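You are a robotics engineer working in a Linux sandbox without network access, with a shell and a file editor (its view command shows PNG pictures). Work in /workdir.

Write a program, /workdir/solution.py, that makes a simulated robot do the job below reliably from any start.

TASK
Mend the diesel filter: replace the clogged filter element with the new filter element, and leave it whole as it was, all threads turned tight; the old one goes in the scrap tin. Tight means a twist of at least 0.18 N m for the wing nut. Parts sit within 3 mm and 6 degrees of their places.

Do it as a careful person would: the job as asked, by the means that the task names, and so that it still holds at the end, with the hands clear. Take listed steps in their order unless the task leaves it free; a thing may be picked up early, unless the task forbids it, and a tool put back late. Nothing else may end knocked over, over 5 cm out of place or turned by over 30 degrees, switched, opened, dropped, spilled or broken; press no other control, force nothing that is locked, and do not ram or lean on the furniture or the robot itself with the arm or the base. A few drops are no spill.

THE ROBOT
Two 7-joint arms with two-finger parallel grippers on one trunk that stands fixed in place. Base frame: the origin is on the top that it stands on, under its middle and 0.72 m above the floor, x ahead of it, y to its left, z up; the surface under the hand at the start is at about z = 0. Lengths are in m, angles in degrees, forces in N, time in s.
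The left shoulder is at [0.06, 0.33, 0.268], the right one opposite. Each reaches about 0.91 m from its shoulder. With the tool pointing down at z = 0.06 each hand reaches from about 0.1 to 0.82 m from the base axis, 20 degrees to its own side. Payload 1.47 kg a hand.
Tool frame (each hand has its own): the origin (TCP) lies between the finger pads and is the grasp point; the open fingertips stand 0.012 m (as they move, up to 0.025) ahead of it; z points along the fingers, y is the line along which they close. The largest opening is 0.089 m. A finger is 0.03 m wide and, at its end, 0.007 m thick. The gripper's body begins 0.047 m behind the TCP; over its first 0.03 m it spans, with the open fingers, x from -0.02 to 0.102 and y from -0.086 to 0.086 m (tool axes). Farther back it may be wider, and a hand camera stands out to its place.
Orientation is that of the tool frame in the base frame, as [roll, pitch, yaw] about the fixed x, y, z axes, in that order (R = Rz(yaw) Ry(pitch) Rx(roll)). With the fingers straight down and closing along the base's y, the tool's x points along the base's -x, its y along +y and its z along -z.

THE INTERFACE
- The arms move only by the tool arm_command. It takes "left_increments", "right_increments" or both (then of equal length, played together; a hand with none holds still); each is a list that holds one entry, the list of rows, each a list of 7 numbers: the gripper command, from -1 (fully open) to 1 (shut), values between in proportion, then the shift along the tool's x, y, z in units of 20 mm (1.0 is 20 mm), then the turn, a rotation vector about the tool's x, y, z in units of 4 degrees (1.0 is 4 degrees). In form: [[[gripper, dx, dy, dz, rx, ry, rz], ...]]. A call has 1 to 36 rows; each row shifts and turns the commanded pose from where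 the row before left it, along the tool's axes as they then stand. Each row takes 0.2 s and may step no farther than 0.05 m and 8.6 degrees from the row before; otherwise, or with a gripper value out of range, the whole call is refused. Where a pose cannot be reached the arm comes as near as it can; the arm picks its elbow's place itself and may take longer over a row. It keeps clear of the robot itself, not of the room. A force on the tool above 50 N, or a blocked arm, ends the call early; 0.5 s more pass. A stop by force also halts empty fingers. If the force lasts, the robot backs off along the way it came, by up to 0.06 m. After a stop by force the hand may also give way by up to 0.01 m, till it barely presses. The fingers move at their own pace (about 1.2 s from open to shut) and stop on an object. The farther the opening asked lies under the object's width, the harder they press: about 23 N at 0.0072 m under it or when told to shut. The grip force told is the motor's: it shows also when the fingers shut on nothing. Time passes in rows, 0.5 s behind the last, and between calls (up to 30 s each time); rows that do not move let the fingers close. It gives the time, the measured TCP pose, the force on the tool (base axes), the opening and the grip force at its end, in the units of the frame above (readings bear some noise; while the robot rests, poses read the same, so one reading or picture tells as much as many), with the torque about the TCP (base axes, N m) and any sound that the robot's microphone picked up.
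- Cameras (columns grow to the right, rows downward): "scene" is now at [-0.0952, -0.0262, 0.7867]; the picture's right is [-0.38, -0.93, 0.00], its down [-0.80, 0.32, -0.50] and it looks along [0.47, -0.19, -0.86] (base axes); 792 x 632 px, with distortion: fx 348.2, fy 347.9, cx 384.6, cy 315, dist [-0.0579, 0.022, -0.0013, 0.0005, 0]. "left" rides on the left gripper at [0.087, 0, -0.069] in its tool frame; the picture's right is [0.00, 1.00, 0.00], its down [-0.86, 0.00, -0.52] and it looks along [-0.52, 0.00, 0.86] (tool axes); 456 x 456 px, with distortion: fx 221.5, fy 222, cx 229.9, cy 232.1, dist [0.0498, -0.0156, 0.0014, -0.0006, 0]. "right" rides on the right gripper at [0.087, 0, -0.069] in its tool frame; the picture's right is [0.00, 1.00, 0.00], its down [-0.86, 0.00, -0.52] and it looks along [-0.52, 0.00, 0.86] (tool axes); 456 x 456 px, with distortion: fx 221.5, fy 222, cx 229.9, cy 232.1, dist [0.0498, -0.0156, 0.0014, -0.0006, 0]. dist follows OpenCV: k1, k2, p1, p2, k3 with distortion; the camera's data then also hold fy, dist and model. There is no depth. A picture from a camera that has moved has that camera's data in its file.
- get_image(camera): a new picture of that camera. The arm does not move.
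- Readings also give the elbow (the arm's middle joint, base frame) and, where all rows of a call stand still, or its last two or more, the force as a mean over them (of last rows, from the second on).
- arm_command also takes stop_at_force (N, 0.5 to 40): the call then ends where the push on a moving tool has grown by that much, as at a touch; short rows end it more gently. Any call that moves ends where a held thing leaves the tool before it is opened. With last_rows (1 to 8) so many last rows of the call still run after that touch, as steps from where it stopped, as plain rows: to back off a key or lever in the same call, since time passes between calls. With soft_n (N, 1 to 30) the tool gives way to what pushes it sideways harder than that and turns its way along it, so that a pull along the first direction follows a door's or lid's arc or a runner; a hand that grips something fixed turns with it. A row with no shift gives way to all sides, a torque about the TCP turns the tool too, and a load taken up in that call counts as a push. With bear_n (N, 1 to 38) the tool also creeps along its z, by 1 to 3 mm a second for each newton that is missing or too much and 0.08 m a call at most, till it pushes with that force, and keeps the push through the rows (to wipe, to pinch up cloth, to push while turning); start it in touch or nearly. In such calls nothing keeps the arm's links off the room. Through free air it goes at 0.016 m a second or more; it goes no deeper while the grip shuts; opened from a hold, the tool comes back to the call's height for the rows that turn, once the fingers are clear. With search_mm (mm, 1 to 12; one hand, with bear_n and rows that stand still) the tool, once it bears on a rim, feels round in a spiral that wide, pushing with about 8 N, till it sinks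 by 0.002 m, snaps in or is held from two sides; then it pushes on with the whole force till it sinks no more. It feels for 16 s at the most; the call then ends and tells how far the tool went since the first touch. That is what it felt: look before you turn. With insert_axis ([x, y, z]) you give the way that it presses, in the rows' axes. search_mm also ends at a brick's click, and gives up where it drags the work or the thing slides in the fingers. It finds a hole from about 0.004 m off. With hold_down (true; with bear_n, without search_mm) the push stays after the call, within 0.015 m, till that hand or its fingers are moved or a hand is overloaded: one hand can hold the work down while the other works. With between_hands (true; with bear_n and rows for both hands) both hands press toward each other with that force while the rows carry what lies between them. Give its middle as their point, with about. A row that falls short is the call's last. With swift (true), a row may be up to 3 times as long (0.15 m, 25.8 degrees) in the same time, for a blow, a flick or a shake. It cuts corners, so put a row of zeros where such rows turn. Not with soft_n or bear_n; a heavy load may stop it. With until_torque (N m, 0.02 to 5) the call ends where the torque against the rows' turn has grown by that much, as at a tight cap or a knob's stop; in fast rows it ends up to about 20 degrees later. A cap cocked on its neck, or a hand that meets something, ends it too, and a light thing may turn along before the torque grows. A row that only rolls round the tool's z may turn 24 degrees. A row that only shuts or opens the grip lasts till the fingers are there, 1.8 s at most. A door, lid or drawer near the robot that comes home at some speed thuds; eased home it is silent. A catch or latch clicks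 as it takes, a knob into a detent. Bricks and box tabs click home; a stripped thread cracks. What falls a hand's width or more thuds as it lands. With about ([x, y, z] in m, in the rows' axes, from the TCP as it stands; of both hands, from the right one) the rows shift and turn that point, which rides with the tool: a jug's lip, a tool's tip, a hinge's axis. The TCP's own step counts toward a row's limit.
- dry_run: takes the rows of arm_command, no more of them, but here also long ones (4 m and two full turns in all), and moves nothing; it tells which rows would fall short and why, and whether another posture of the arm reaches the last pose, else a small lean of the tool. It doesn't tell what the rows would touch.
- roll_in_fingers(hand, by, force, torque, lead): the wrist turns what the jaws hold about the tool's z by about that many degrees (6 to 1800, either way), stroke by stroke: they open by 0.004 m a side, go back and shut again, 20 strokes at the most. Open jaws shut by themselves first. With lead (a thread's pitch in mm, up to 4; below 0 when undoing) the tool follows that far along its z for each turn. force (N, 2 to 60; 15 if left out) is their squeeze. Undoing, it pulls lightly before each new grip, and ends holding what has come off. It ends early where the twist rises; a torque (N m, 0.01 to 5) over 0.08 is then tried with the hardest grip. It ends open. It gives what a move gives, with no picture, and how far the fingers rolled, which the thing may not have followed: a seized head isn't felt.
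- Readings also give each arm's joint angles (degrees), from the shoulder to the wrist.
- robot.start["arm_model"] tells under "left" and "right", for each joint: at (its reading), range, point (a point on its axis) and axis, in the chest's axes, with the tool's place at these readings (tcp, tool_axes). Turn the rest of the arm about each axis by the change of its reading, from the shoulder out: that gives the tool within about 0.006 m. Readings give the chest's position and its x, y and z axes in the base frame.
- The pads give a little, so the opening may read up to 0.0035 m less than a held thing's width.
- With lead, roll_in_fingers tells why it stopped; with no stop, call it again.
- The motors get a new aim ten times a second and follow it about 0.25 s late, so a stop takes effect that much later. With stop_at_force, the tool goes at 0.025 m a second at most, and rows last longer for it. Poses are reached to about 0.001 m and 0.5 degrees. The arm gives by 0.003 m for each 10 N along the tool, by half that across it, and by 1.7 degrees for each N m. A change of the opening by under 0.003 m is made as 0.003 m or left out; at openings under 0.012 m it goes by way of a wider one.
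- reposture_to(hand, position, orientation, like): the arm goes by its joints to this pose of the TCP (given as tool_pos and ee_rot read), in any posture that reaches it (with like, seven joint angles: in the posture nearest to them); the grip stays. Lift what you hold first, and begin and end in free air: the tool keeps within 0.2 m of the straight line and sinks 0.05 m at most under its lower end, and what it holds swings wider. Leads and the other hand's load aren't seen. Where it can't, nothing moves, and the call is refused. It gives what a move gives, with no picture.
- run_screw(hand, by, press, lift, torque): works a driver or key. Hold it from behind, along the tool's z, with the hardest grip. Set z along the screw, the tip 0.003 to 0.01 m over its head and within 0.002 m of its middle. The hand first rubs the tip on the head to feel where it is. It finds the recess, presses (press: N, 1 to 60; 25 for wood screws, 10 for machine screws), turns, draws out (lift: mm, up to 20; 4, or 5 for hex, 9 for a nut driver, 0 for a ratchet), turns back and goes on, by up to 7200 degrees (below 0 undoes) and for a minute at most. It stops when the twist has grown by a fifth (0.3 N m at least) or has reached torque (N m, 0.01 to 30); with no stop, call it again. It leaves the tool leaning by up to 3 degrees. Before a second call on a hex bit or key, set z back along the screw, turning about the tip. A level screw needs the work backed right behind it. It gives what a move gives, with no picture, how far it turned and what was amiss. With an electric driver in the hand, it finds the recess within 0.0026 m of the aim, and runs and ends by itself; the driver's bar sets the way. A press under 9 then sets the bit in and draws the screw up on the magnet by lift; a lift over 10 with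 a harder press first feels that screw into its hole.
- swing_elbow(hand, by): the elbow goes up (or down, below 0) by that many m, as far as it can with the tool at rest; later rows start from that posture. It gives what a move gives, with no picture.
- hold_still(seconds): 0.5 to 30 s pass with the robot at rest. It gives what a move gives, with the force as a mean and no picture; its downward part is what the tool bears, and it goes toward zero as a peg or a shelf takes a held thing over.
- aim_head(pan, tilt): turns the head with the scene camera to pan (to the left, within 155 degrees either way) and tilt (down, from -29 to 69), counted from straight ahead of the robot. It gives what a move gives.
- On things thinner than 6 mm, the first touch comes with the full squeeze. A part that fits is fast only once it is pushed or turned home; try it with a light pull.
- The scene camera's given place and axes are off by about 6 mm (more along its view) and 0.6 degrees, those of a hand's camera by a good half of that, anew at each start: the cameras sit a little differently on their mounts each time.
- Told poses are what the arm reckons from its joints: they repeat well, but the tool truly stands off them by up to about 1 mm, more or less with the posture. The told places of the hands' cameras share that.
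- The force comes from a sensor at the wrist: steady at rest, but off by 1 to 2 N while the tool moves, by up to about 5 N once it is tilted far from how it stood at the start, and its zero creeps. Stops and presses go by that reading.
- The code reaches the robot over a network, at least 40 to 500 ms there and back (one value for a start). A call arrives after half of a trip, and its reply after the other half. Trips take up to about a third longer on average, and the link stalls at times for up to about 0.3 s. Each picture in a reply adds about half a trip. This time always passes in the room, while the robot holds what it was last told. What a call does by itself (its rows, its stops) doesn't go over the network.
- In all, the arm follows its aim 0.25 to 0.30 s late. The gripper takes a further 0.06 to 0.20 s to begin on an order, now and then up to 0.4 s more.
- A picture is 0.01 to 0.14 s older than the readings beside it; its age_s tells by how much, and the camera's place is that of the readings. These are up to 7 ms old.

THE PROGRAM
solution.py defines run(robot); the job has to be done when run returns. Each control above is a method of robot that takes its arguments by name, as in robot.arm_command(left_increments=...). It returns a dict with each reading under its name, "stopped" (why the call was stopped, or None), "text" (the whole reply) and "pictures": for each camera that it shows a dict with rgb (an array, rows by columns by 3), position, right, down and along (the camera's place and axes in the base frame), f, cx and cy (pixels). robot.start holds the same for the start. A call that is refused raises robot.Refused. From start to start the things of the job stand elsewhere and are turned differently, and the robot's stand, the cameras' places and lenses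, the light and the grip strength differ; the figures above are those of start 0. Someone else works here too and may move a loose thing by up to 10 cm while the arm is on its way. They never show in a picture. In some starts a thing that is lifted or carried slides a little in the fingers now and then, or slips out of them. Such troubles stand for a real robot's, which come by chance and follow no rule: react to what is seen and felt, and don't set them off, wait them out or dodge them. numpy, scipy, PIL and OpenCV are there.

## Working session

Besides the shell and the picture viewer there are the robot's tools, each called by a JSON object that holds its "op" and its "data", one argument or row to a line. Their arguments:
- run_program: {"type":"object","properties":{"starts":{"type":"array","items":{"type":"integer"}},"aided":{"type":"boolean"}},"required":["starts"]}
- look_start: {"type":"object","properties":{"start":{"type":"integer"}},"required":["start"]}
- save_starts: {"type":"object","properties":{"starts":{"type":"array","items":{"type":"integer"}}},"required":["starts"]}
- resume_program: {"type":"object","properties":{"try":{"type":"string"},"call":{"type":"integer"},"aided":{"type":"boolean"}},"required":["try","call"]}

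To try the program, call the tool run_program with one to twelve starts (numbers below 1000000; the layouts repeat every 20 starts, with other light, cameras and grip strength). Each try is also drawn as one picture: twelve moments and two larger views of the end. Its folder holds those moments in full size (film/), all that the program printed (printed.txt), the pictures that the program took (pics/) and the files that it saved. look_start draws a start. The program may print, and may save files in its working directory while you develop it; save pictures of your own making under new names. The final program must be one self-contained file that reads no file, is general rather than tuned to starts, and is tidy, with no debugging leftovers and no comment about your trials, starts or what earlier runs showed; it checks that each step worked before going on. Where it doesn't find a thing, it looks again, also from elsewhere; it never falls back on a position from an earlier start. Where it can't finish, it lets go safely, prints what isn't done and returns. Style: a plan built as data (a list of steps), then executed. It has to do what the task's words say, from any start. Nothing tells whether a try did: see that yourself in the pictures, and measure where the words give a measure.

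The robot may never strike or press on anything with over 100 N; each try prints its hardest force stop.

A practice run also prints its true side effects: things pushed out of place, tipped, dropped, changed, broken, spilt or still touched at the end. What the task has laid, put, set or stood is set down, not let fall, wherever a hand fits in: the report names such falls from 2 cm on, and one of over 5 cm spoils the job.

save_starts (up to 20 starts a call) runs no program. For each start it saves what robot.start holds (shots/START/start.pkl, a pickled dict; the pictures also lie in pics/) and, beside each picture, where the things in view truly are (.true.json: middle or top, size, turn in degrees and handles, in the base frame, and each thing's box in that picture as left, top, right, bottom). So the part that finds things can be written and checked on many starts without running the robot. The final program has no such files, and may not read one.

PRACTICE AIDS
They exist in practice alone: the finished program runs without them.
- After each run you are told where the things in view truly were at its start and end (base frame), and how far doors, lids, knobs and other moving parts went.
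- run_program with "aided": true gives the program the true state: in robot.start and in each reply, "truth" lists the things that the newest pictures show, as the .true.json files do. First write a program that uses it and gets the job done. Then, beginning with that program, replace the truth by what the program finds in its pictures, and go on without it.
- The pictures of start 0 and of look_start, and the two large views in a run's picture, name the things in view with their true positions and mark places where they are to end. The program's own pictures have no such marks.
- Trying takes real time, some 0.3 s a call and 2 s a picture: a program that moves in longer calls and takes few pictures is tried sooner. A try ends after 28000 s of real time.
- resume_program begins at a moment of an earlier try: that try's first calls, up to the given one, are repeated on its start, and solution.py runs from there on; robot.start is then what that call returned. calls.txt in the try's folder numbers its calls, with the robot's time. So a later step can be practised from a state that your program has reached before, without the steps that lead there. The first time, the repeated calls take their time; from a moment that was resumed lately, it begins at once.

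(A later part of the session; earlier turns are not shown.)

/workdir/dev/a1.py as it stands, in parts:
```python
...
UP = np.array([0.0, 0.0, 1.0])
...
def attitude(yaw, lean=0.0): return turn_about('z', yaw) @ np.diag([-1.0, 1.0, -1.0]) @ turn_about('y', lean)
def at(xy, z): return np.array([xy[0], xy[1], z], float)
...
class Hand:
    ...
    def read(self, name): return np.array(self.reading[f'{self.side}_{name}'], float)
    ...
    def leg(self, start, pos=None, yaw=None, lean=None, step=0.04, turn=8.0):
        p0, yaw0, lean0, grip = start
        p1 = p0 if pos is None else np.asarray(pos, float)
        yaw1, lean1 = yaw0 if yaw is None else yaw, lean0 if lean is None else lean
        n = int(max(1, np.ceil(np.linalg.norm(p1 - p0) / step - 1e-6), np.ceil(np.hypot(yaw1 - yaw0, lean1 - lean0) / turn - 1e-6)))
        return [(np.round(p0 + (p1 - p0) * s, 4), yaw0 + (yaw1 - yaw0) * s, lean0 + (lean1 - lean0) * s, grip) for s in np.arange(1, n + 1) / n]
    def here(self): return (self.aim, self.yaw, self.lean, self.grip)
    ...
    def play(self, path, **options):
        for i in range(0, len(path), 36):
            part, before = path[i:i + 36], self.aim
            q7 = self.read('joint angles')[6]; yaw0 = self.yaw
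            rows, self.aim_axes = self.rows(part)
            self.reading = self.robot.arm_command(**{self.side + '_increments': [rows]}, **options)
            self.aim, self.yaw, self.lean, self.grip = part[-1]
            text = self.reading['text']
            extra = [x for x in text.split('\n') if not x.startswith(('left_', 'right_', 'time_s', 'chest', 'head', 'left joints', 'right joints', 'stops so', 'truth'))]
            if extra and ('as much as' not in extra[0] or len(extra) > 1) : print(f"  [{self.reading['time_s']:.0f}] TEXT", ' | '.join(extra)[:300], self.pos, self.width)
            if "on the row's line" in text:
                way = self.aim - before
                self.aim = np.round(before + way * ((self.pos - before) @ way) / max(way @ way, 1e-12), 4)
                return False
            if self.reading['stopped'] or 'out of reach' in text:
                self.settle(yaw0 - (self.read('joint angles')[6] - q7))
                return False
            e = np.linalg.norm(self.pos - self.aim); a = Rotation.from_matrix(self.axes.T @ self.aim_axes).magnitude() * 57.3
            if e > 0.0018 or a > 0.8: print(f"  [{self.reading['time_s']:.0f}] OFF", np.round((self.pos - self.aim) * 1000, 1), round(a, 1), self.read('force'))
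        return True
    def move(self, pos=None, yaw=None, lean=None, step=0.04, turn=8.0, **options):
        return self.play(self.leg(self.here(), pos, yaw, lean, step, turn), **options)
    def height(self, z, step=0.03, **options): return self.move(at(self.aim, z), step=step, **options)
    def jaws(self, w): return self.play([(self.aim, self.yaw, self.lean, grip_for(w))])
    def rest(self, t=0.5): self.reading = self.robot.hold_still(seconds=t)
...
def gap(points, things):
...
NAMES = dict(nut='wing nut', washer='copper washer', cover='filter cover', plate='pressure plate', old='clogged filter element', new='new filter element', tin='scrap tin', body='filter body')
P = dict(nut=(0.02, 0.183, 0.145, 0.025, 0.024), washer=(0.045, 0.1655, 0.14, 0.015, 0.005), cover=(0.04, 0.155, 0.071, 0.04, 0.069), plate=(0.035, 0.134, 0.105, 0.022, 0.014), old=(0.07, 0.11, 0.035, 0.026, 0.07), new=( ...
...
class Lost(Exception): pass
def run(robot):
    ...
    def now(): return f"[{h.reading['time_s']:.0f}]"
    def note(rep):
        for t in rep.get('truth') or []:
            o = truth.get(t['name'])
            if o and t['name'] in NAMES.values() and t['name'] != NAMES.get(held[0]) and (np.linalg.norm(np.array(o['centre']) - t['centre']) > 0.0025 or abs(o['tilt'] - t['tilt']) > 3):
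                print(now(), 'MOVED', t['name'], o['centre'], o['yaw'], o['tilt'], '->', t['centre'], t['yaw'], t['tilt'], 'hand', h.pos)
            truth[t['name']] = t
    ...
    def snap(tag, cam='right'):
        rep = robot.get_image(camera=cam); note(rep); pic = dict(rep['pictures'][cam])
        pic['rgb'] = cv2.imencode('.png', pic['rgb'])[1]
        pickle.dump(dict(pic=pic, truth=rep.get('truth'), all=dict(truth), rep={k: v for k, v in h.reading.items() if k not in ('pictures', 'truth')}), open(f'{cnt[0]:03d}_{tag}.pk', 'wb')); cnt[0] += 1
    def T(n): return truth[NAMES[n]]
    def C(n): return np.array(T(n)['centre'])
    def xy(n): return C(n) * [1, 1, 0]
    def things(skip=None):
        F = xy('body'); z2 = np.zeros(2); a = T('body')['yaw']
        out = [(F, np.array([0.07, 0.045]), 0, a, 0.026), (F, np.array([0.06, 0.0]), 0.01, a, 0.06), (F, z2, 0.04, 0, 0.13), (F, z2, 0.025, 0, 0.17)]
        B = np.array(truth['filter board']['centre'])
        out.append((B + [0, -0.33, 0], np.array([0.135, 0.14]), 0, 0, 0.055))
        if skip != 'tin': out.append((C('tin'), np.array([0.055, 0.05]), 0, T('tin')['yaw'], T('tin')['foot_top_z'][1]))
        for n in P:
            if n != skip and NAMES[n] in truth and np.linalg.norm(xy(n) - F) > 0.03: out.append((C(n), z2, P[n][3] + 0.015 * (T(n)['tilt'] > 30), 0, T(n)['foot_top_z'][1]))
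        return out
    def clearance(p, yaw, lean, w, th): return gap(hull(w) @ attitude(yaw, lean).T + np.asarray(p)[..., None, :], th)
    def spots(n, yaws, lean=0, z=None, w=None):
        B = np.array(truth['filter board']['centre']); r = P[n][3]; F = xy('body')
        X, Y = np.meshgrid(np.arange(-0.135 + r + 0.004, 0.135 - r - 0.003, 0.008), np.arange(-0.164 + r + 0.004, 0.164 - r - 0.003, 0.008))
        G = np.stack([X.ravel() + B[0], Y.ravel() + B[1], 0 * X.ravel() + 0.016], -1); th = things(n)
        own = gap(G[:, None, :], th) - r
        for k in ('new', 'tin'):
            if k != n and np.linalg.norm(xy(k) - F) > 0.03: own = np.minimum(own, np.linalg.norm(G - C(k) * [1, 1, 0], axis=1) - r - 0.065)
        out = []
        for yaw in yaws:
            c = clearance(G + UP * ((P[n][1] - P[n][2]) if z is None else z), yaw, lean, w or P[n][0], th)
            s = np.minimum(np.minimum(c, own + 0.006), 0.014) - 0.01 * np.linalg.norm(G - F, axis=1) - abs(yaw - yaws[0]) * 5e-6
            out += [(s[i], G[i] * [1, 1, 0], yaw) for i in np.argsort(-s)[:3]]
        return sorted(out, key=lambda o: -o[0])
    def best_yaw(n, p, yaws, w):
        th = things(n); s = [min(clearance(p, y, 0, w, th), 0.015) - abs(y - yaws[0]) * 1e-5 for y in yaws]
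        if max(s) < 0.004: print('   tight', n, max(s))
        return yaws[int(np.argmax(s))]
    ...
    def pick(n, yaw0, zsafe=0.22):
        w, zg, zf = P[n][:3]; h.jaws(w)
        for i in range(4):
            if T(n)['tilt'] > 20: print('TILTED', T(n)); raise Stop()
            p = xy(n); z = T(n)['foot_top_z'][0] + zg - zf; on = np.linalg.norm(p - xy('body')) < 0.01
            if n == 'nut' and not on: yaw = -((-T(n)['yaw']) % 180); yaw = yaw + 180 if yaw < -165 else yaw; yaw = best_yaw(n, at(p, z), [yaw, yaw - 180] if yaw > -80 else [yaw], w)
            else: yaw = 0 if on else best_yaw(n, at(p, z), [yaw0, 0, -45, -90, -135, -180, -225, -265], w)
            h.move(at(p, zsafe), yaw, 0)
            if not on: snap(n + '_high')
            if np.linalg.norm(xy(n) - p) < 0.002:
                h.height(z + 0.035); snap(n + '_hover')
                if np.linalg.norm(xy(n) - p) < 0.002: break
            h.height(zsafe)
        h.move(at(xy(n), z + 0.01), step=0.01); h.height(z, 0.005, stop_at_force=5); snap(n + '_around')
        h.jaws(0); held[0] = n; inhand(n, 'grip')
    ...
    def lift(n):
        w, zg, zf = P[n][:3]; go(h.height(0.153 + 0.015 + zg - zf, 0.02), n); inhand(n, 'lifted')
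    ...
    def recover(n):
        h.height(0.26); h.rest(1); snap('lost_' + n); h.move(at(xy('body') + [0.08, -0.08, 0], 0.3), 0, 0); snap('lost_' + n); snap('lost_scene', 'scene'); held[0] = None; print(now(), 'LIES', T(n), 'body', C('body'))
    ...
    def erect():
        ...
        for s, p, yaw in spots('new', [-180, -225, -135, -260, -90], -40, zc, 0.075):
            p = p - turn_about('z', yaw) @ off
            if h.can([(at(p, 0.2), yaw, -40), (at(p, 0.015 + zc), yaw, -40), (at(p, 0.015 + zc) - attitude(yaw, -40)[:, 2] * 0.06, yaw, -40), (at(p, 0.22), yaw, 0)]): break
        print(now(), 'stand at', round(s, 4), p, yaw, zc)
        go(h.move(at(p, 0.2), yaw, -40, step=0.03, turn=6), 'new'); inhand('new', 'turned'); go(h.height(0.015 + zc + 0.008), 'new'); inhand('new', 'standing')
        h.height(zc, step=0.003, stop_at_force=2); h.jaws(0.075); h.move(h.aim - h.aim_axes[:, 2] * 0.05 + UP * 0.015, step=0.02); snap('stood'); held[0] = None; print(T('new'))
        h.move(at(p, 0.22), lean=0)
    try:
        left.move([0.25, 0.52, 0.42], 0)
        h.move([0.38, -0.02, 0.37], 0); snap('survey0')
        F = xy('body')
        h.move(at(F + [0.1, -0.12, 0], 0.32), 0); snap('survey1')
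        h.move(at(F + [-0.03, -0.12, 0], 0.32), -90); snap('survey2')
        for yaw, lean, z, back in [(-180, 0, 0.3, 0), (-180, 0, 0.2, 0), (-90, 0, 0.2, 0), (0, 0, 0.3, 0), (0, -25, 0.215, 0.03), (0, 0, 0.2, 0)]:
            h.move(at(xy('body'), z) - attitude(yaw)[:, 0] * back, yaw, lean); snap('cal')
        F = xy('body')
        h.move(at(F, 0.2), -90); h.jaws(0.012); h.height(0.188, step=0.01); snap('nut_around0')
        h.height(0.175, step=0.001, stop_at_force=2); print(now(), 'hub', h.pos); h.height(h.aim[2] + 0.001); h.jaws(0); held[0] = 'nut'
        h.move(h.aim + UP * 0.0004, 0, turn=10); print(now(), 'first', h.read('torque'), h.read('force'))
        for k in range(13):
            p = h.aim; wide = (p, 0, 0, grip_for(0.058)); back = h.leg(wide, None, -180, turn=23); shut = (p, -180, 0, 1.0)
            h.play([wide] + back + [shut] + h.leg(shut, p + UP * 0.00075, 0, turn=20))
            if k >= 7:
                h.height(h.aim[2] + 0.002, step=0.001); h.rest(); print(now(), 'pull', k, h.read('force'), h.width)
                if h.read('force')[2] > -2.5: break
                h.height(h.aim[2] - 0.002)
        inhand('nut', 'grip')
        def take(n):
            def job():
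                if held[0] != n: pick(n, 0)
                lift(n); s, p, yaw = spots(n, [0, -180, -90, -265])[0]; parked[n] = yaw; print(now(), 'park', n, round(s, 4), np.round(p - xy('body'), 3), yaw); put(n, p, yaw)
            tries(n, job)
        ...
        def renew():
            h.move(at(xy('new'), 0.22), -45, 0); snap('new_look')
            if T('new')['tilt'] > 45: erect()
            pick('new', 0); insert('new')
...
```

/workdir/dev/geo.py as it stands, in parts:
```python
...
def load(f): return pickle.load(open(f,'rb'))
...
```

View /workdir/pics/m1.png

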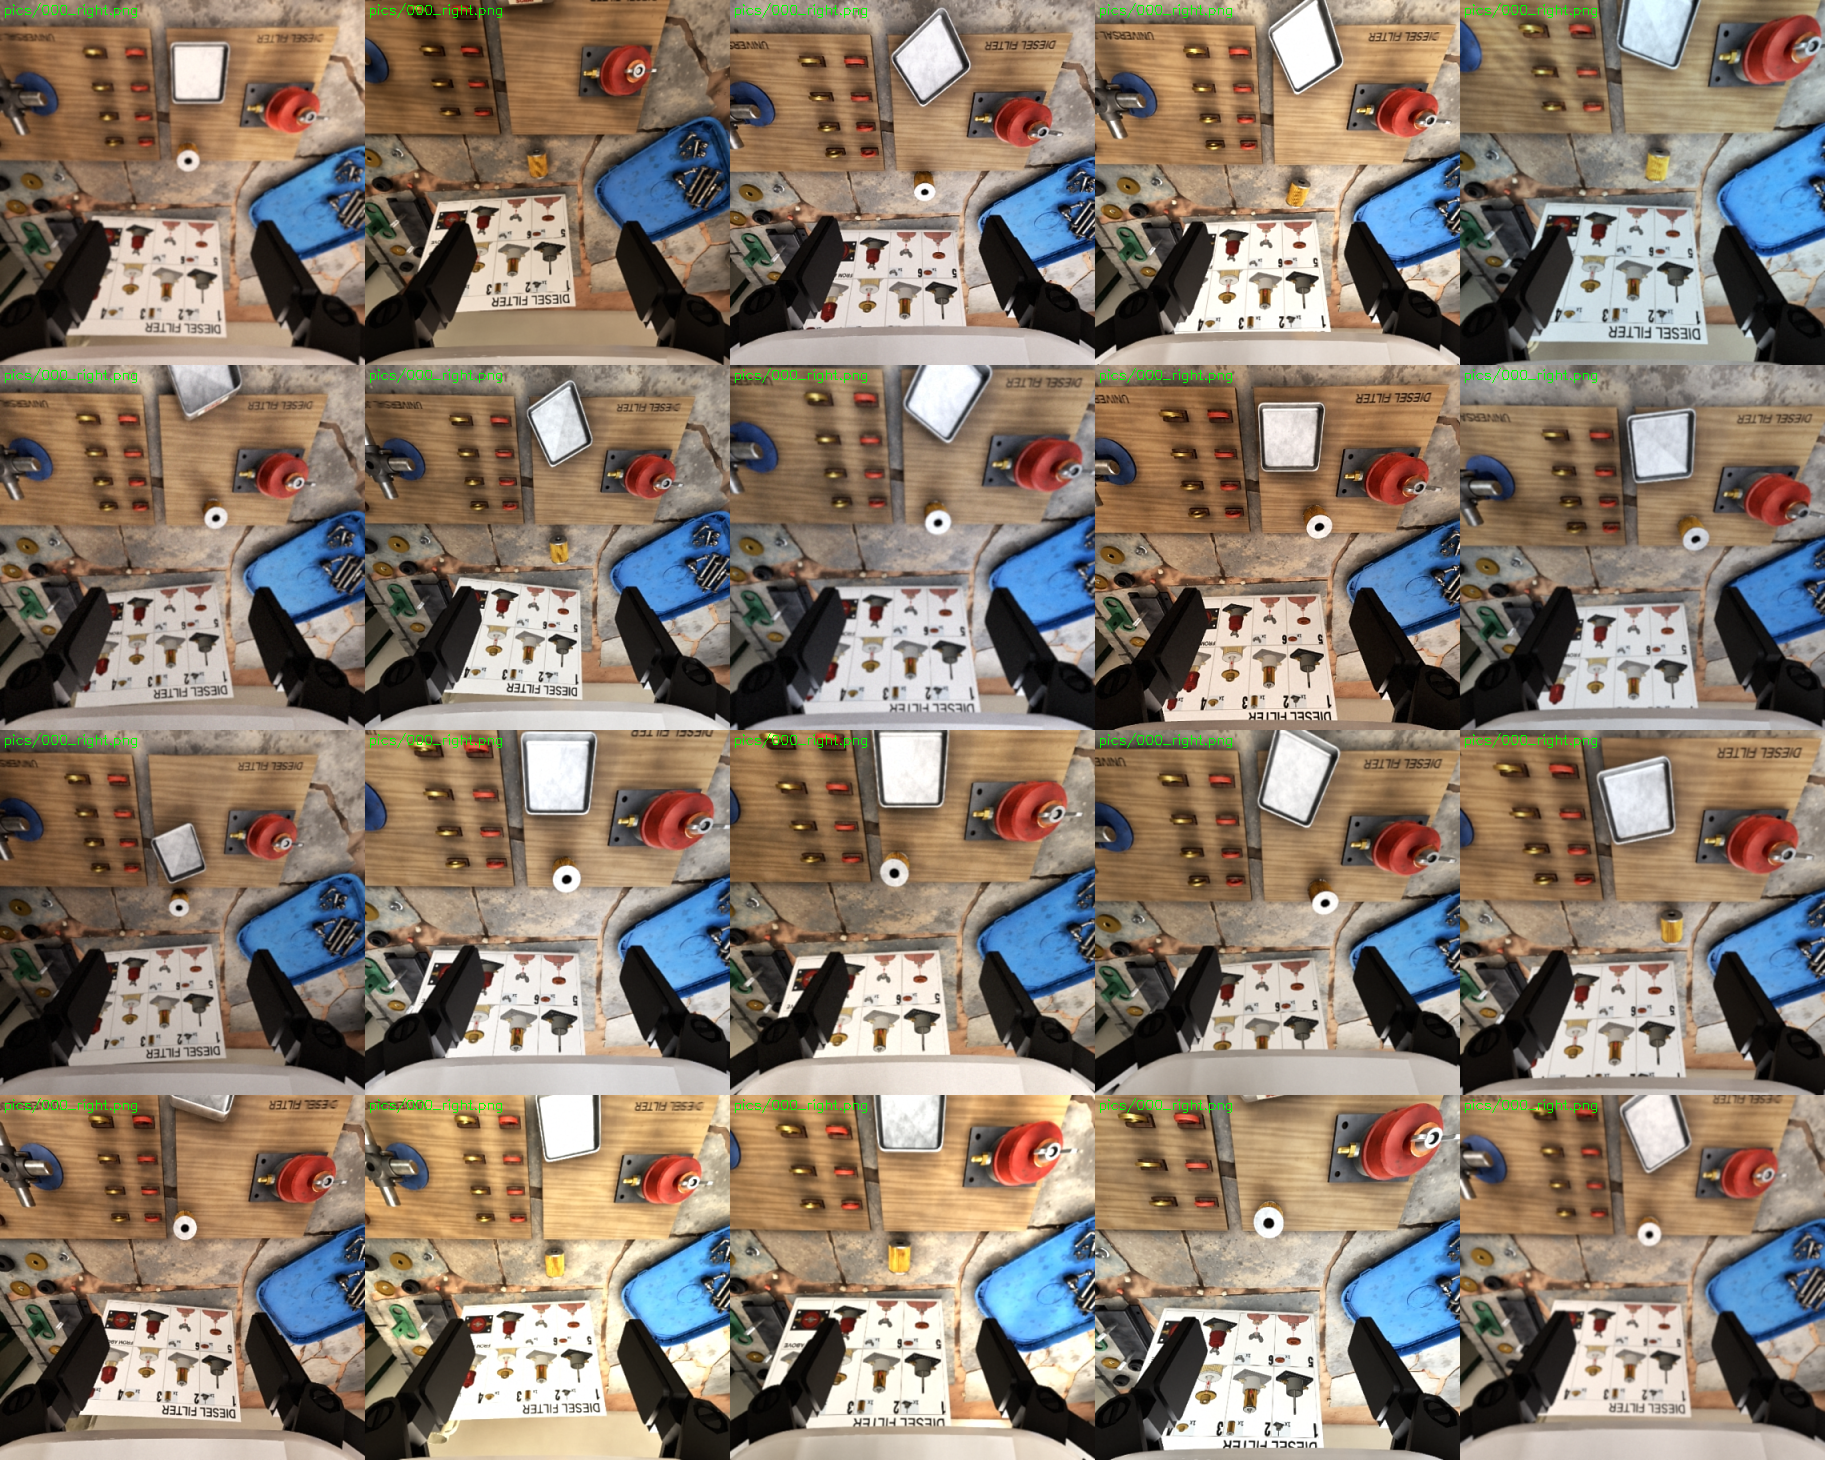

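View /workdir/pics/m2.png

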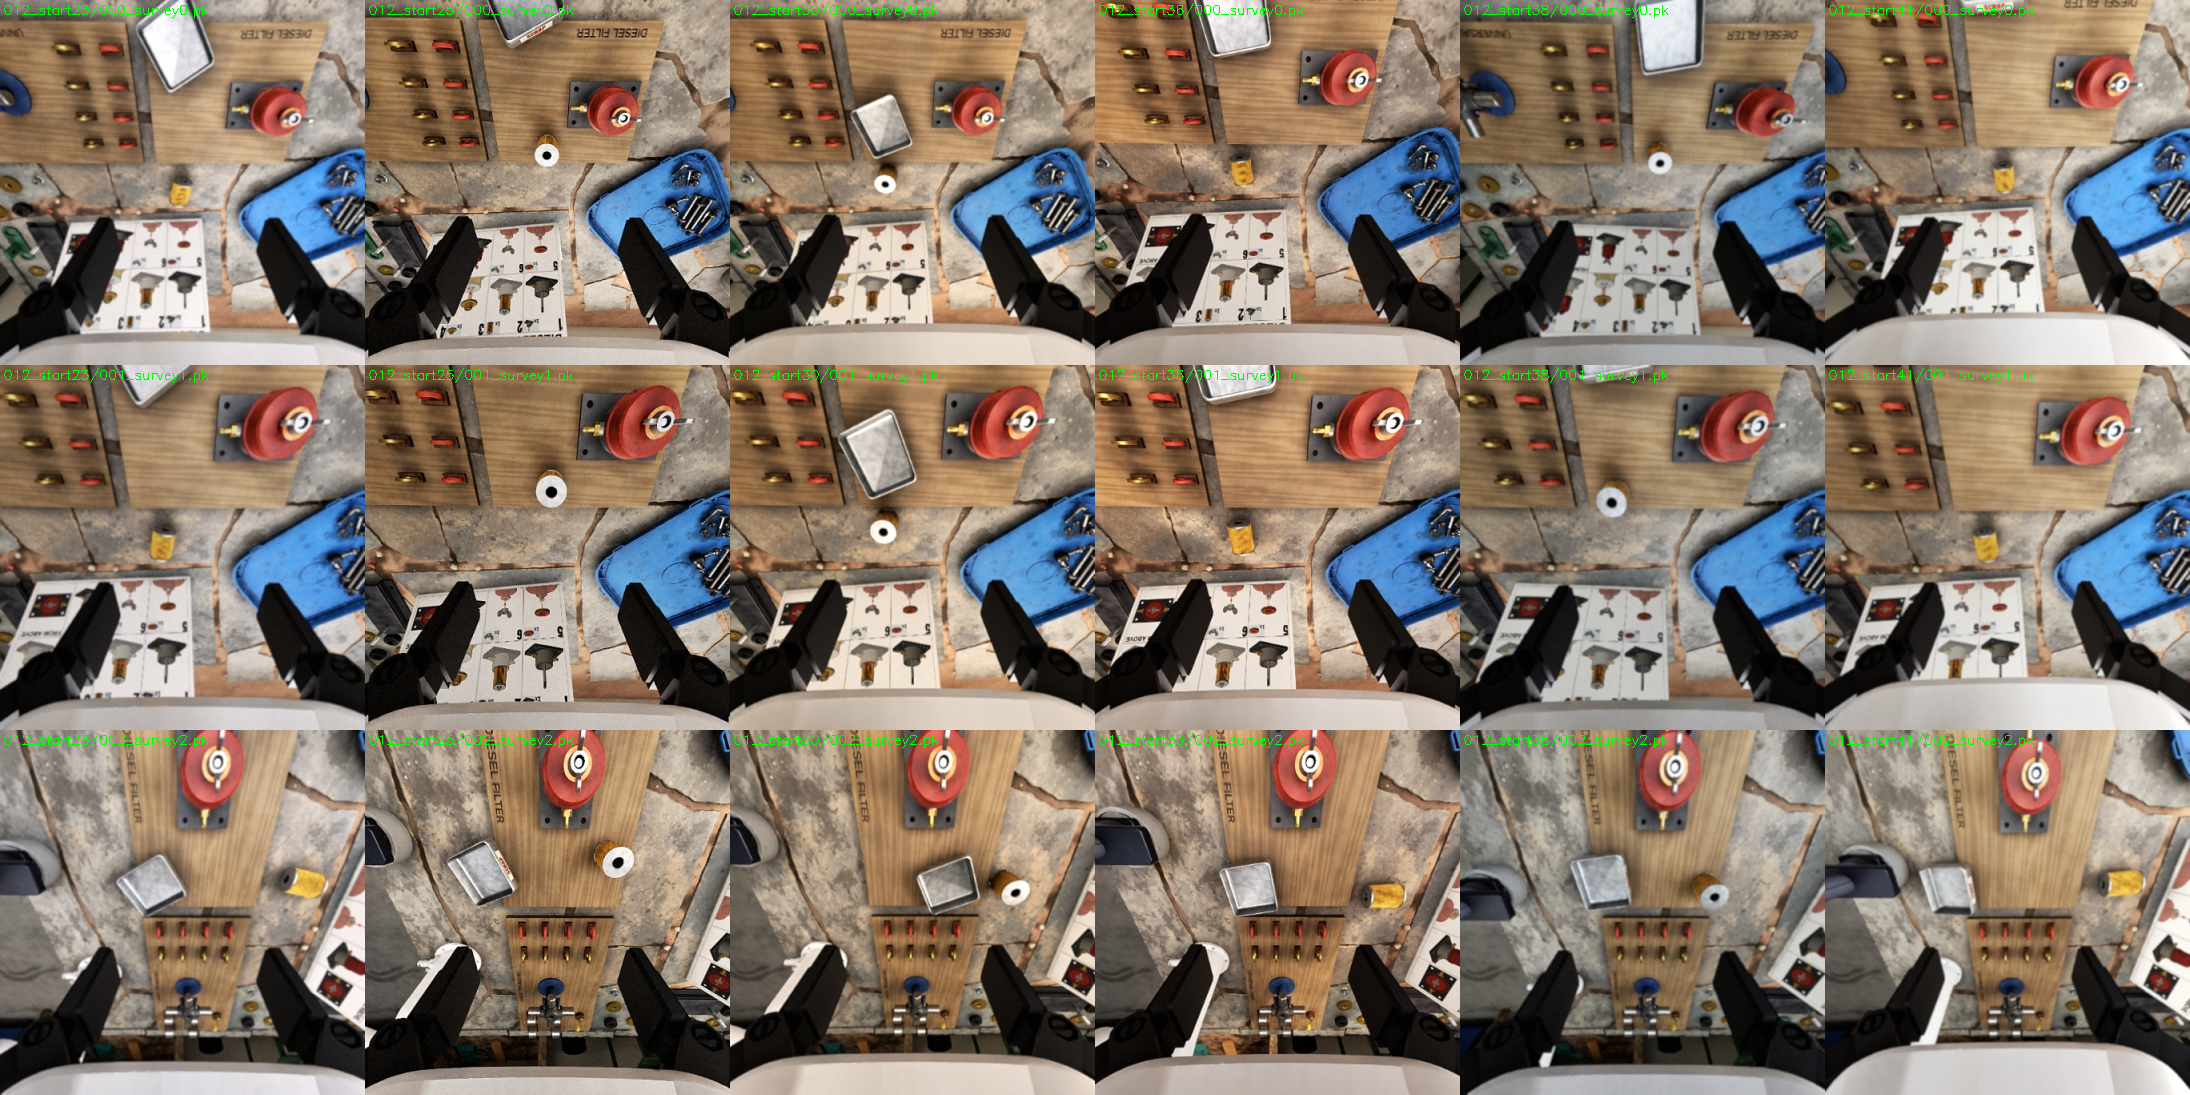

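```bash
cd /workdir; python3 - <<'E'
s=open('dev/a1.py').read()
s=s.replace("if T(n)['tilt'] > 20:","if 20 < T(n)['tilt'] and not (n in ('new','old','washer') and T(n)['tilt'] > 160):").replace("if T('new')['tilt'] > 45: erect()","if 45 < T('new')['tilt'] < 135: erect()")
s=s.replace("np.arange(-0.135 + r + 0.004, 0.135 - r - 0.003, 0.008), np.arange(-0.164 + r + 0.004, 0.164 - r - 0.003, 0.008)","np.arange(-0.135 + r + 0.004, 0.135 - r - 0.003, 0.016), np.arange(-0.164 + r + 0.004, 0.164 - r - 0.003, 0.016)")
open('dev/a1.py','w').write(s)
i=s.index("        def take(n):")
s=s[:i].replace("        F = xy('body')\n        h.move(at(F + [0.1, -0.12, 0], 0.32), 0); snap('survey1')\n        h.move(at(F + [-0.03, -0.12, 0], 0.32), -90); snap('survey2')\n","        F0 = F = xy('body')\n        survey('ref')\n")
s=s.replace("    try:\n        left.move","""    def survey(tag):
        for d, yaw in [([0.2, -0.08], 0), ([0.02, -0.08], 0), ([-0.06, -0.08], -180), ([0, -0.2], -90)]:
            h.move(at(F0[:2] + d, 0.38), yaw, 0); h.rest(); snap('survey_' + tag)
    def views(n, tag):
        c = C(n); z = max(0.21, c[2] + 0.15) if np.linalg.norm(xy(n) - xy('body')) < 0.2 else c[2] + 0.15
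        h.height(max(z, h.aim[2]))
        for yaw in (0, -90, -180):
            h.move(at(c - attitude(yaw)[:, 0] * 0.01, z), yaw, 0); snap(f'{n}_{tag}')
        w = 0.06; zz = T(n)['foot_top_z'][1] + 0.06
        if np.hypot(*c[:2]) > 0.16:
            yaw = best_yaw(n, at(c, zz), [-180, 0, -90, -45, -135], 0.0887)
            if clearance(at(c, zz), yaw, 0, 0.0887, things(n)) > 0.004:
                h.move(yaw=yaw); h.move(at(c, z)); h.height(zz); snap(f'{n}_{tag}_near'); h.height(z)
    try:
        left.move""")
s+='''        rng = np.random.default_rng(int(abs(robot.start['right_tool_pos'][0] * 1e4 + robot.start['pictures']['right']['rgb'].sum()) % 1e6))
        def free_spot(n, yaw):
            th = things(n); F = xy('body')
            for k in range(500):
                p = F + [rng.uniform(-0.12, 0.12), rng.uniform(-0.22, 0.07), 0]
                if gap(at(p, 0.016)[None], th) > P[n][3] + 0.01: break
            return p
        for n in ['nut', 'washer', 'cover', 'plate', 'old', 'new']:
            try:
                if n == 'new':
                    h.move(at(xy('new'), 0.22), -45, 0); snap('new_look')
                    if 45 < T('new')['tilt'] < 135: views('new', 'lying'); continue
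                if n != 'nut': h.move(at(xy('body'), 0.22), 0, 0); snap('look'); pick(n, 0)
                for k in range(3):
                    lift(n); p = free_spot(n, 0); mode = ['rest', 'moving', 'tilted'][k]
                    if n in ('old', 'new', 'cover') and k == 0: mode = 'moving'
                    if n in ('old', 'new', 'cover') and k == 1: mode = 'tilted'
                    lean = rng.uniform(40, 85) if mode == 'tilted' else 0
                    if mode == 'moving':
                        p0 = h.aim; path = h.leg(h.here(), at(p, p0[2]), step=0.02); path += h.leg(path[-1], at(p, p0[2]) + (at(p, p0[2]) - p0) * 0.2, step=0.02)
                        j = max(0, len(path) - 5); h.play(path[:j] + [(a, b, c, -1.0) for a, b, c, _ in path[j:]])
                    else:
                        yaw = -180 if lean else h.yaw
                        h.move(at(p, max(h.aim[2], 0.2) if lean else h.aim[2]), yaw, lean); snap(n + '_held')
                    h.jaws(0.0887); h.rest(1); h.move(at(h.aim, 0.26), lean=0); h.move(at(p, 0.3)); snap(n + '_fell'); held[0] = None
                    if not any(t['name'] == NAMES[n] for t in pickle.load(open(f'{cnt[0] - 1:03d}_{n}_fell.pk', 'rb'))['truth']): survey(n)
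                    print(now(), 'DROP', n, mode, round(lean), 'aim', np.round(p - F0, 3)[:2], 'lies', np.round(C(n) - F0, 3), 'tilt', T(n)['tilt'], 'yaw', T(n)['yaw'], T(n)['foot_top_z'])
                    odd = 8 < T(n)['tilt'] < 172 or (T(n)['tilt'] > 90 and n in ('nut', 'plate', 'cover'))
                    if odd or mode == 'tilted' or np.hypot(*C(n)[:2]) < 0.14 or T(n)['foot_top_z'][0] < -0.02 or np.linalg.norm(xy(n) - xy('body')) < 0.06:
                        if T(n)['foot_top_z'][0] > -0.05: views(n, 'odd')
                        break
                    pick(n, 0)
                if n in ('washer', 'plate', 'new'): survey(n)
                if np.linalg.norm(xy(n) - xy('body')) < 0.02: break
            except Lost: recover(n); views(n, 'slipped')
        h.move(at(F0 + [0, -0.35, 0], 0.4), 0); snap('end', 'scene')
    except Stop:
        print('GAVE UP'); h.jaws(0.08); h.height(0.3); snap('end'); snap('end', 'scene')
'''
s=s.replace("            if e > 0.0018 or a > 0.8: print","            if e > 0.004 or a > 1.5: print").replace("print(now(), 'pull', k, h.read('force'), h.width)","pass").replace("print(now(), 'hub', h.pos); ","").replace("; print(now(), 'first', h.read('torque'), h.read('force'))","")
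s=s.replace("print(now(), 'MOVED', t['name']","t['name'] == 'scrap tin' and np.linalg.norm(np.array(o['centre']) - t['centre']) < 0.025 or print(now(), 'MOVED', t['name']")
open('dev/a2.py','w').write(s)
E
cp dev/a2.py solution.py; python3 -c "import solution"
```

```text
(no output)
```

{"op": "run_program", "data": {
  "starts": [40,42,47,48,49,51,52,53,54,55,57,59],
  "aided": true
}}

```text
start 40: the program ran to its end; ended at 707 s after 389 calls; force stops 0; side effects: df clogged was dropped, not set down; df plate was dropped, not set down; df element was dropped, not set down; picture: runs/013_start40/film.png
truly, at the start (base frame, m): new filter element middle [0.406, -0.204, 0.05], turned 57.0 degrees; filter cover middle [0.3, -0.009, 0.106], turned -90.0 degrees; copper washer middle [0.3, -0.009, 0.143], turned -90.0 degrees; wing nut middle [0.3, -0.009, 0.157], turned -90.0 degrees; scrap tin middle [0.24, -0.184, 0.033], turned -90.0 degrees; rubber seal middle [0.379, -0.309, 0.033], turned -90.0 degrees; rubber seal middle [0.321, -0.309, 0.033], turned -90.0 degrees; filter body middle [0.3, -0.009, 0.084], turned -90.0 degrees; dust ring middle [0.379, -0.389, 0.033], turned -90.0 degrees; dust ring middle [0.321, -0.389, 0.033], turned -90.0 degrees; rubber seal middle [0.263, -0.309, 0.033], turned -90.0 degrees; thick short bolt middle [0.452, 0.219, 0.011], turned 67.0 degrees; dust ring middle [0.263, -0.389, 0.033], turned -90.0 degrees; lorry joint cross middle [0.28, -0.536, 0.094], turned -90.0 degrees; rubber seal middle [0.205, -0.309, 0.033], turned -90.0 degrees; filter board middle [0.3, -0.084, 0.008], turned -90.0 degrees
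truly, at the end (base frame, m): new filter element middle [0.578, -0.149, 0.026], turned -62.0 degrees; pressure plate middle [0.24, -0.096, 0.022], turned -46.0 degrees; filter cover middle [0.128, -0.202, 0.035], turned 158.0 degrees; copper washer middle [0.329, -0.113, 0.018], turned 10.0 degrees; wing nut middle [0.376, -0.12, 0.027], turned -173.0 degrees; clogged filter element middle [0.215, -0.004, 0.041], turned -100.0 degrees; scrap tin middle [0.24, -0.186, 0.033], turned -90.0 degrees; lorry joint cross middle [0.28, -0.536, 0.094], turned -90.0 degrees; dust ring middle [0.321, -0.389, 0.033], turned -90.0 degrees; dust ring middle [0.263, -0.389, 0.033], turned -90.0 degrees; rubber seal middle [0.321, -0.309, 0.033], turned -90.0 degrees; rubber seal middle [0.263, -0.309, 0.033], turned -90.0 degrees; dust ring middle [0.379, -0.389, 0.033], turned -90.0 degrees; rubber seal middle [0.379, -0.309, 0.033], turned -90.0 degrees; dust ring middle [0.205, -0.389, 0.033], turned -90.0 degrees; rubber seal middle [0.205, -0.309, 0.033], turned -90.0 degrees
truly, parts that move: ball stud turns from 0 (shut) to 22 (open) degrees: -0 at the start, -0 to -0 on the way, -0 at the end
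 heard: thud [ 0.3518 -0.1948  0.1935] 0.0885
[262] DROP washer rest 0 aim [ 0.053 -0.186] lies [ 0.052 -0.185  0.018] tilt 0 yaw -90.0 [0.015, 0.02]
  [282] TEXT heard: thud [ 0.3929 -0.0118  0.1933] 0.0889
[288] DROP washer moving 0 aim [ 0.086 -0.033] lies [ 0.078 -0.075  0.018] tilt 0 yaw -90.0 [0.015, 0.02]
   tight washer -0.003550000000000019
[323] DROP washer tilted 41 aim [ 0.011 -0.102] lies [ 0.029 -0.104  0.018] tilt 0 yaw 10.0 [0.015, 0.02]
   tight washer -0.0034500000000000025
[391] DROP cover moving 0 aim [-0.105 -0.003] lies [-0.172 -0.193  0.035] tilt 97 yaw 158.0 [-0.017, 0.088]
  [398] TEXT right hand out of reach, approached as far as the arm can: row 2 (row 2: the arm would meet the robot's body; short by 0.001 m and 6.0 degrees) [ 0.137  -0.2047  0.1848] 0.0889
  [400] TEXT right hand out of reach, approached as far as the arm can: row 1 (row 1: the arm would meet the robot's body; short by 0.001 m and 8.0 degrees) [ 0.137  -0.2046  0.1849] 0.0889
  [401] TEXT right hand out of reach, approached as far as the arm can: row 1 (row 1: the arm would meet the robot's body; short by 0.0 m and 8.0 degrees) [ 0.137  -0.2046  0.1849] 0.0889
  [403] TEXT right hand out of reach, approached as far as the arm can: row 1 (row 1: the arm would meet the robot's body; short by 0.009 m and 0.0 degrees) [ 0.137  -0.2046  0.1849] 0.0889
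  [429] TEXT heard: thud [ 0.3366 -0.2243  0.1963] 0.0885
[433] DROP plate rest 0 aim [ 0.037 -0.214] lies [ 0.037 -0.216  0.022] tilt 0 yaw -88.0 [0.015, 0.029]
[460] DROP plate moving 0 aim [-0.084 -0.069] lies [-0.056 -0.099  0.022] tilt 0 yaw -75.0 [0.015, 0.029]
   tight plate 0.00012760945963416438
  [487] TEXT right hand out of reach, approached as far as the arm can: row 13 (row 13: the arm would meet the robot's body; short by 0.003 m and 8.0 degrees) [ 0.2157 -0.0887  0.1987] 0.0195
[496] DROP plate tilted 80 aim [-0.092 -0.074] lies [-0.06  -0.087  0.022] tilt 0 yaw -46.0 [0.015, 0.029]
   tight plate 0.0028750857965184617
  [560] TEXT heard: thud [1.763e-01 2.000e-04 2.435e-01] 0.0889
[565] DROP old moving 0 aim [-0.103  0.008] lies [-0.085  0.005  0.041] tilt 90 yaw -100.0 [0.012, 0.07]
  [617] TEXT heard: thud [ 0.321  -0.1934  0.2431] 0.0889
[622] DROP new moving 0 aim [ 0.035 -0.185] lies [ 0.101 -0.188  0.05 ] tilt 0 yaw 56.0 [0.015, 0.085]
  [648] TEXT heard: thud [ 0.411  -0.0262  0.2433] 0.0889
[655] DROP new tilted 74 aim [ 0.111 -0.017] lies [ 0.278 -0.14   0.026] tilt 90 yaw -62.0 [-0.011, 0.063]

start 42: the program ran to its end; ended at 664 s after 380 calls; force stops 0; side effects: df clogged was dropped, not set down; df plate was dropped, not set down; df element was dropped, not set down; df cover was dropped, not set down; picture: runs/013_start42/film.png
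truly, at the start (base frame, m): new filter element middle [0.514, -0.126, 0.035], turned 54.0 degrees; filter cover middle [0.35, 0.041, 0.106], turned -90.0 degrees; copper washer middle [0.35, 0.041, 0.143], turned -90.0 degrees; wing nut middle [0.35, 0.041, 0.157], turned -90.0 degrees; scrap tin middle [0.257, -0.121, 0.033], turned 126.0 degrees; rubber seal middle [0.371, -0.259, 0.033], turned -90.0 degrees; rubber seal middle [0.313, -0.259, 0.033], turned -90.0 degrees; filter body middle [0.35, 0.041, 0.084], turned -90.0 degrees; rubber seal middle [0.429, -0.259, 0.033], turned -90.0 degrees; rubber seal middle [0.255, -0.259, 0.033], turned -90.0 degrees; dust ring middle [0.371, -0.339, 0.033], turned -90.0 degrees; dust ring middle [0.313, -0.339, 0.033], turned -90.0 degrees; dust ring middle [0.429, -0.339, 0.033], turned -90.0 degrees; filter board middle [0.35, -0.034, 0.008], turned -90.0 degrees; dust ring middle [0.255, -0.339, 0.033], turned -90.0 degrees; thick short bolt middle [0.502, 0.269, 0.011], turned 67.0 degrees
truly, at the end (base frame, m): new filter element middle [0.268, 0.1, 0.05], turned 19.0 degrees; pressure plate middle [0.52, -0.243, 0.007], turned -83.0 degrees; filter cover middle [0.102, -0.024, 0.034], turned -52.0 degrees; copper washer middle [0.333, 0.138, 0.011], turned -116.0 degrees; wing nut middle [0.457, -0.041, 0.023], turned -167.0 degrees; clogged filter element middle [0.356, -0.1, 0.041], turned -177.0 degrees; scrap tin middle [0.257, -0.121, 0.033], turned 126.0 degrees; lorry joint cross middle [0.33, -0.486, 0.094], turned -90.0 degrees; dust ring middle [0.371, -0.339, 0.033], turned -90.0 degrees; dust ring middle [0.313, -0.339, 0.033], turned -90.0 degrees; rubber seal middle [0.371, -0.259,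 0.033], turned -90.0 degrees; rubber seal middle [0.313, -0.259, 0.033], turned -90.0 degrees; dust ring middle [0.429, -0.339, 0.033], turned -90.0 degrees; rubber seal middle [0.429, -0.259, 0.033], turned -90.0 degrees; dust ring middle [0.255, -0.339, 0.033], turned -90.0 degrees; rubber seal middle [0.255, -0.259, 0.033], turned -90.0 degrees
truly, parts that move: ball stud turns from 0 (shut) to 22 (open) degrees: -0 at the start, -0 to -0 on the way, -0 at the end
  [141] TEXT heard: thud [ 0.4517 -0.0645  0.206 ] 0.0888
[146] DROP nut rest 0 aim [ 0.101 -0.105] lies [ 0.102 -0.106  0.027] tilt 0 yaw 180.0 [0.015, 0.039]
  [165] TEXT heard: thud [0.4443 0.0272 0.2056] 0.0888
[171] DROP nut moving 0 aim [ 0.095 -0.029] lies [ 0.107 -0.082  0.023] tilt 119 yaw -167.0 [0.008, 0.037]
[219] DROP washer rest 0 aim [-0.072  0.045] lies [-0.073  0.045  0.018] tilt 0 yaw -90.0 [0.015, 0.02]
   tight washer 0.0004999999999999727
[226] MOVED copper washer [0.277, 0.086, 0.018] -90.0 0 -> [0.254, 0.025, 0.018] -78.0 0 hand [0.2775 0.0856 0.0761]
  [246] TEXT heard: thud [ 0.4507 -0.1316  0.1937] 0.0885
[252] DROP washer moving 0 aim [ 0.068 -0.146] lies [ 0.045 -0.131  0.018] tilt 0 yaw -57.0 [0.015, 0.02]
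  [278] TEXT heard: thud [0.2418 0.0924 0.1998] 0.0888
[283] DROP washer tilted 42 aim [-0.109  0.052] lies [-0.017  0.097  0.011] tilt 43 yaw -117.0 [-0.003, 0.026]
[357] DROP cover moving 0 aim [-0.112 -0.034] lies [-0.248 -0.065  0.034] tilt 142 yaw -52.0 [-0.028, 0.096]
  [393] TEXT heard: thud [0.4653 0.0736 0.1963] 0.0888
[397] DROP plate rest 0 aim [0.115 0.033] lies [0.115 0.033 0.022] tilt 0 yaw -90.0 [0.015, 0.029]
  [420] TEXT heard: thud [ 0.3482 -0.1161  0.197 ] 0.0888
[426] DROP plate moving 0 aim [ 0.017 -0.125] lies [ 0.035 -0.098  0.022] tilt 0 yaw -105.0 [0.015, 0.029]
   tight plate -0.0004906467334777416
  [452] TEXT heard: thud [ 0.3803 -0.0742  0.1999] 0.0888
[459] DROP plate tilted 81 aim [ 0.03  -0.115] lies [ 0.17  -0.284  0.007] tilt 180 yaw -83.0 [0.0, 0.014]
  [526] TEXT heard: thud [ 0.3555 -0.0932  0.2425] 0.0888
[532] DROP old moving 0 aim [ 0.005 -0.111] lies [ 0.006 -0.141  0.041] tilt 90 yaw -177.0 [0.013, 0.069]
  [578] TEXT heard: thud [0.4389 0.1563 0.2427] 0.0888
[584] DROP new moving 0 aim [0.101 0.069] lies [0.105 0.048 0.05 ] tilt 0 yaw 56.0 [0.015, 0.085]
  [608] TEXT heard: thud [0.2329 0.1092 0.2422] 0.0888
[613] DROP new tilted 45 aim [-0.118  0.07 ] lies [-0.082  0.059  0.05 ] tilt 0 yaw 19.0 [0.015, 0.085]

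start 47: the program ran to its end; ended at 634 s after 416 calls; force stops 0; side effects: df clogged was dropped, not set down; df plate was dropped, not set down; df element was dropped, not set down; df cover was dropped, not set down; picture: runs/013_start47/film.png
truly, at the start (base frame, m): new filter element middle [0.403, -0.127, 0.05], turned 161.0 degrees; filter cover middle [0.3, 0.041, 0.106], turned -90.0 degrees; copper washer middle [0.3, 0.041, 0.143], turned -90.0 degrees; wing nut middle [0.3, 0.041, 0.157], turned -90.0 degrees; scrap tin middle [0.196, -0.126, 0.033], turned 148.0 degrees; rubber seal middle [0.321, -0.259, 0.033], turned -90.0 degrees; rubber seal middle [0.379, -0.259, 0.033], turned -90.0 degrees; rubber seal middle [0.263, -0.259, 0.033], turned -90.0 degrees; dust ring middle [0.321, -0.339, 0.033], turned -90.0 degrees; dust ring middle [0.379, -0.339, 0.033], turned -90.0 degrees; rubber seal middle [0.205, -0.259, 0.033], turned -90.0 degrees; filter body middle [0.3, 0.041, 0.084], turned -90.0 degrees; dust ring middle [0.263, -0.339, 0.033], turned -90.0 degrees; dust ring middle [0.205, -0.339, 0.033], turned -90.0 degrees; thick short bolt middle [0.452, 0.269, 0.011], turned 67.0 degrees; filter board middle [0.3, -0.034, 0.008], turned -90.0 degrees
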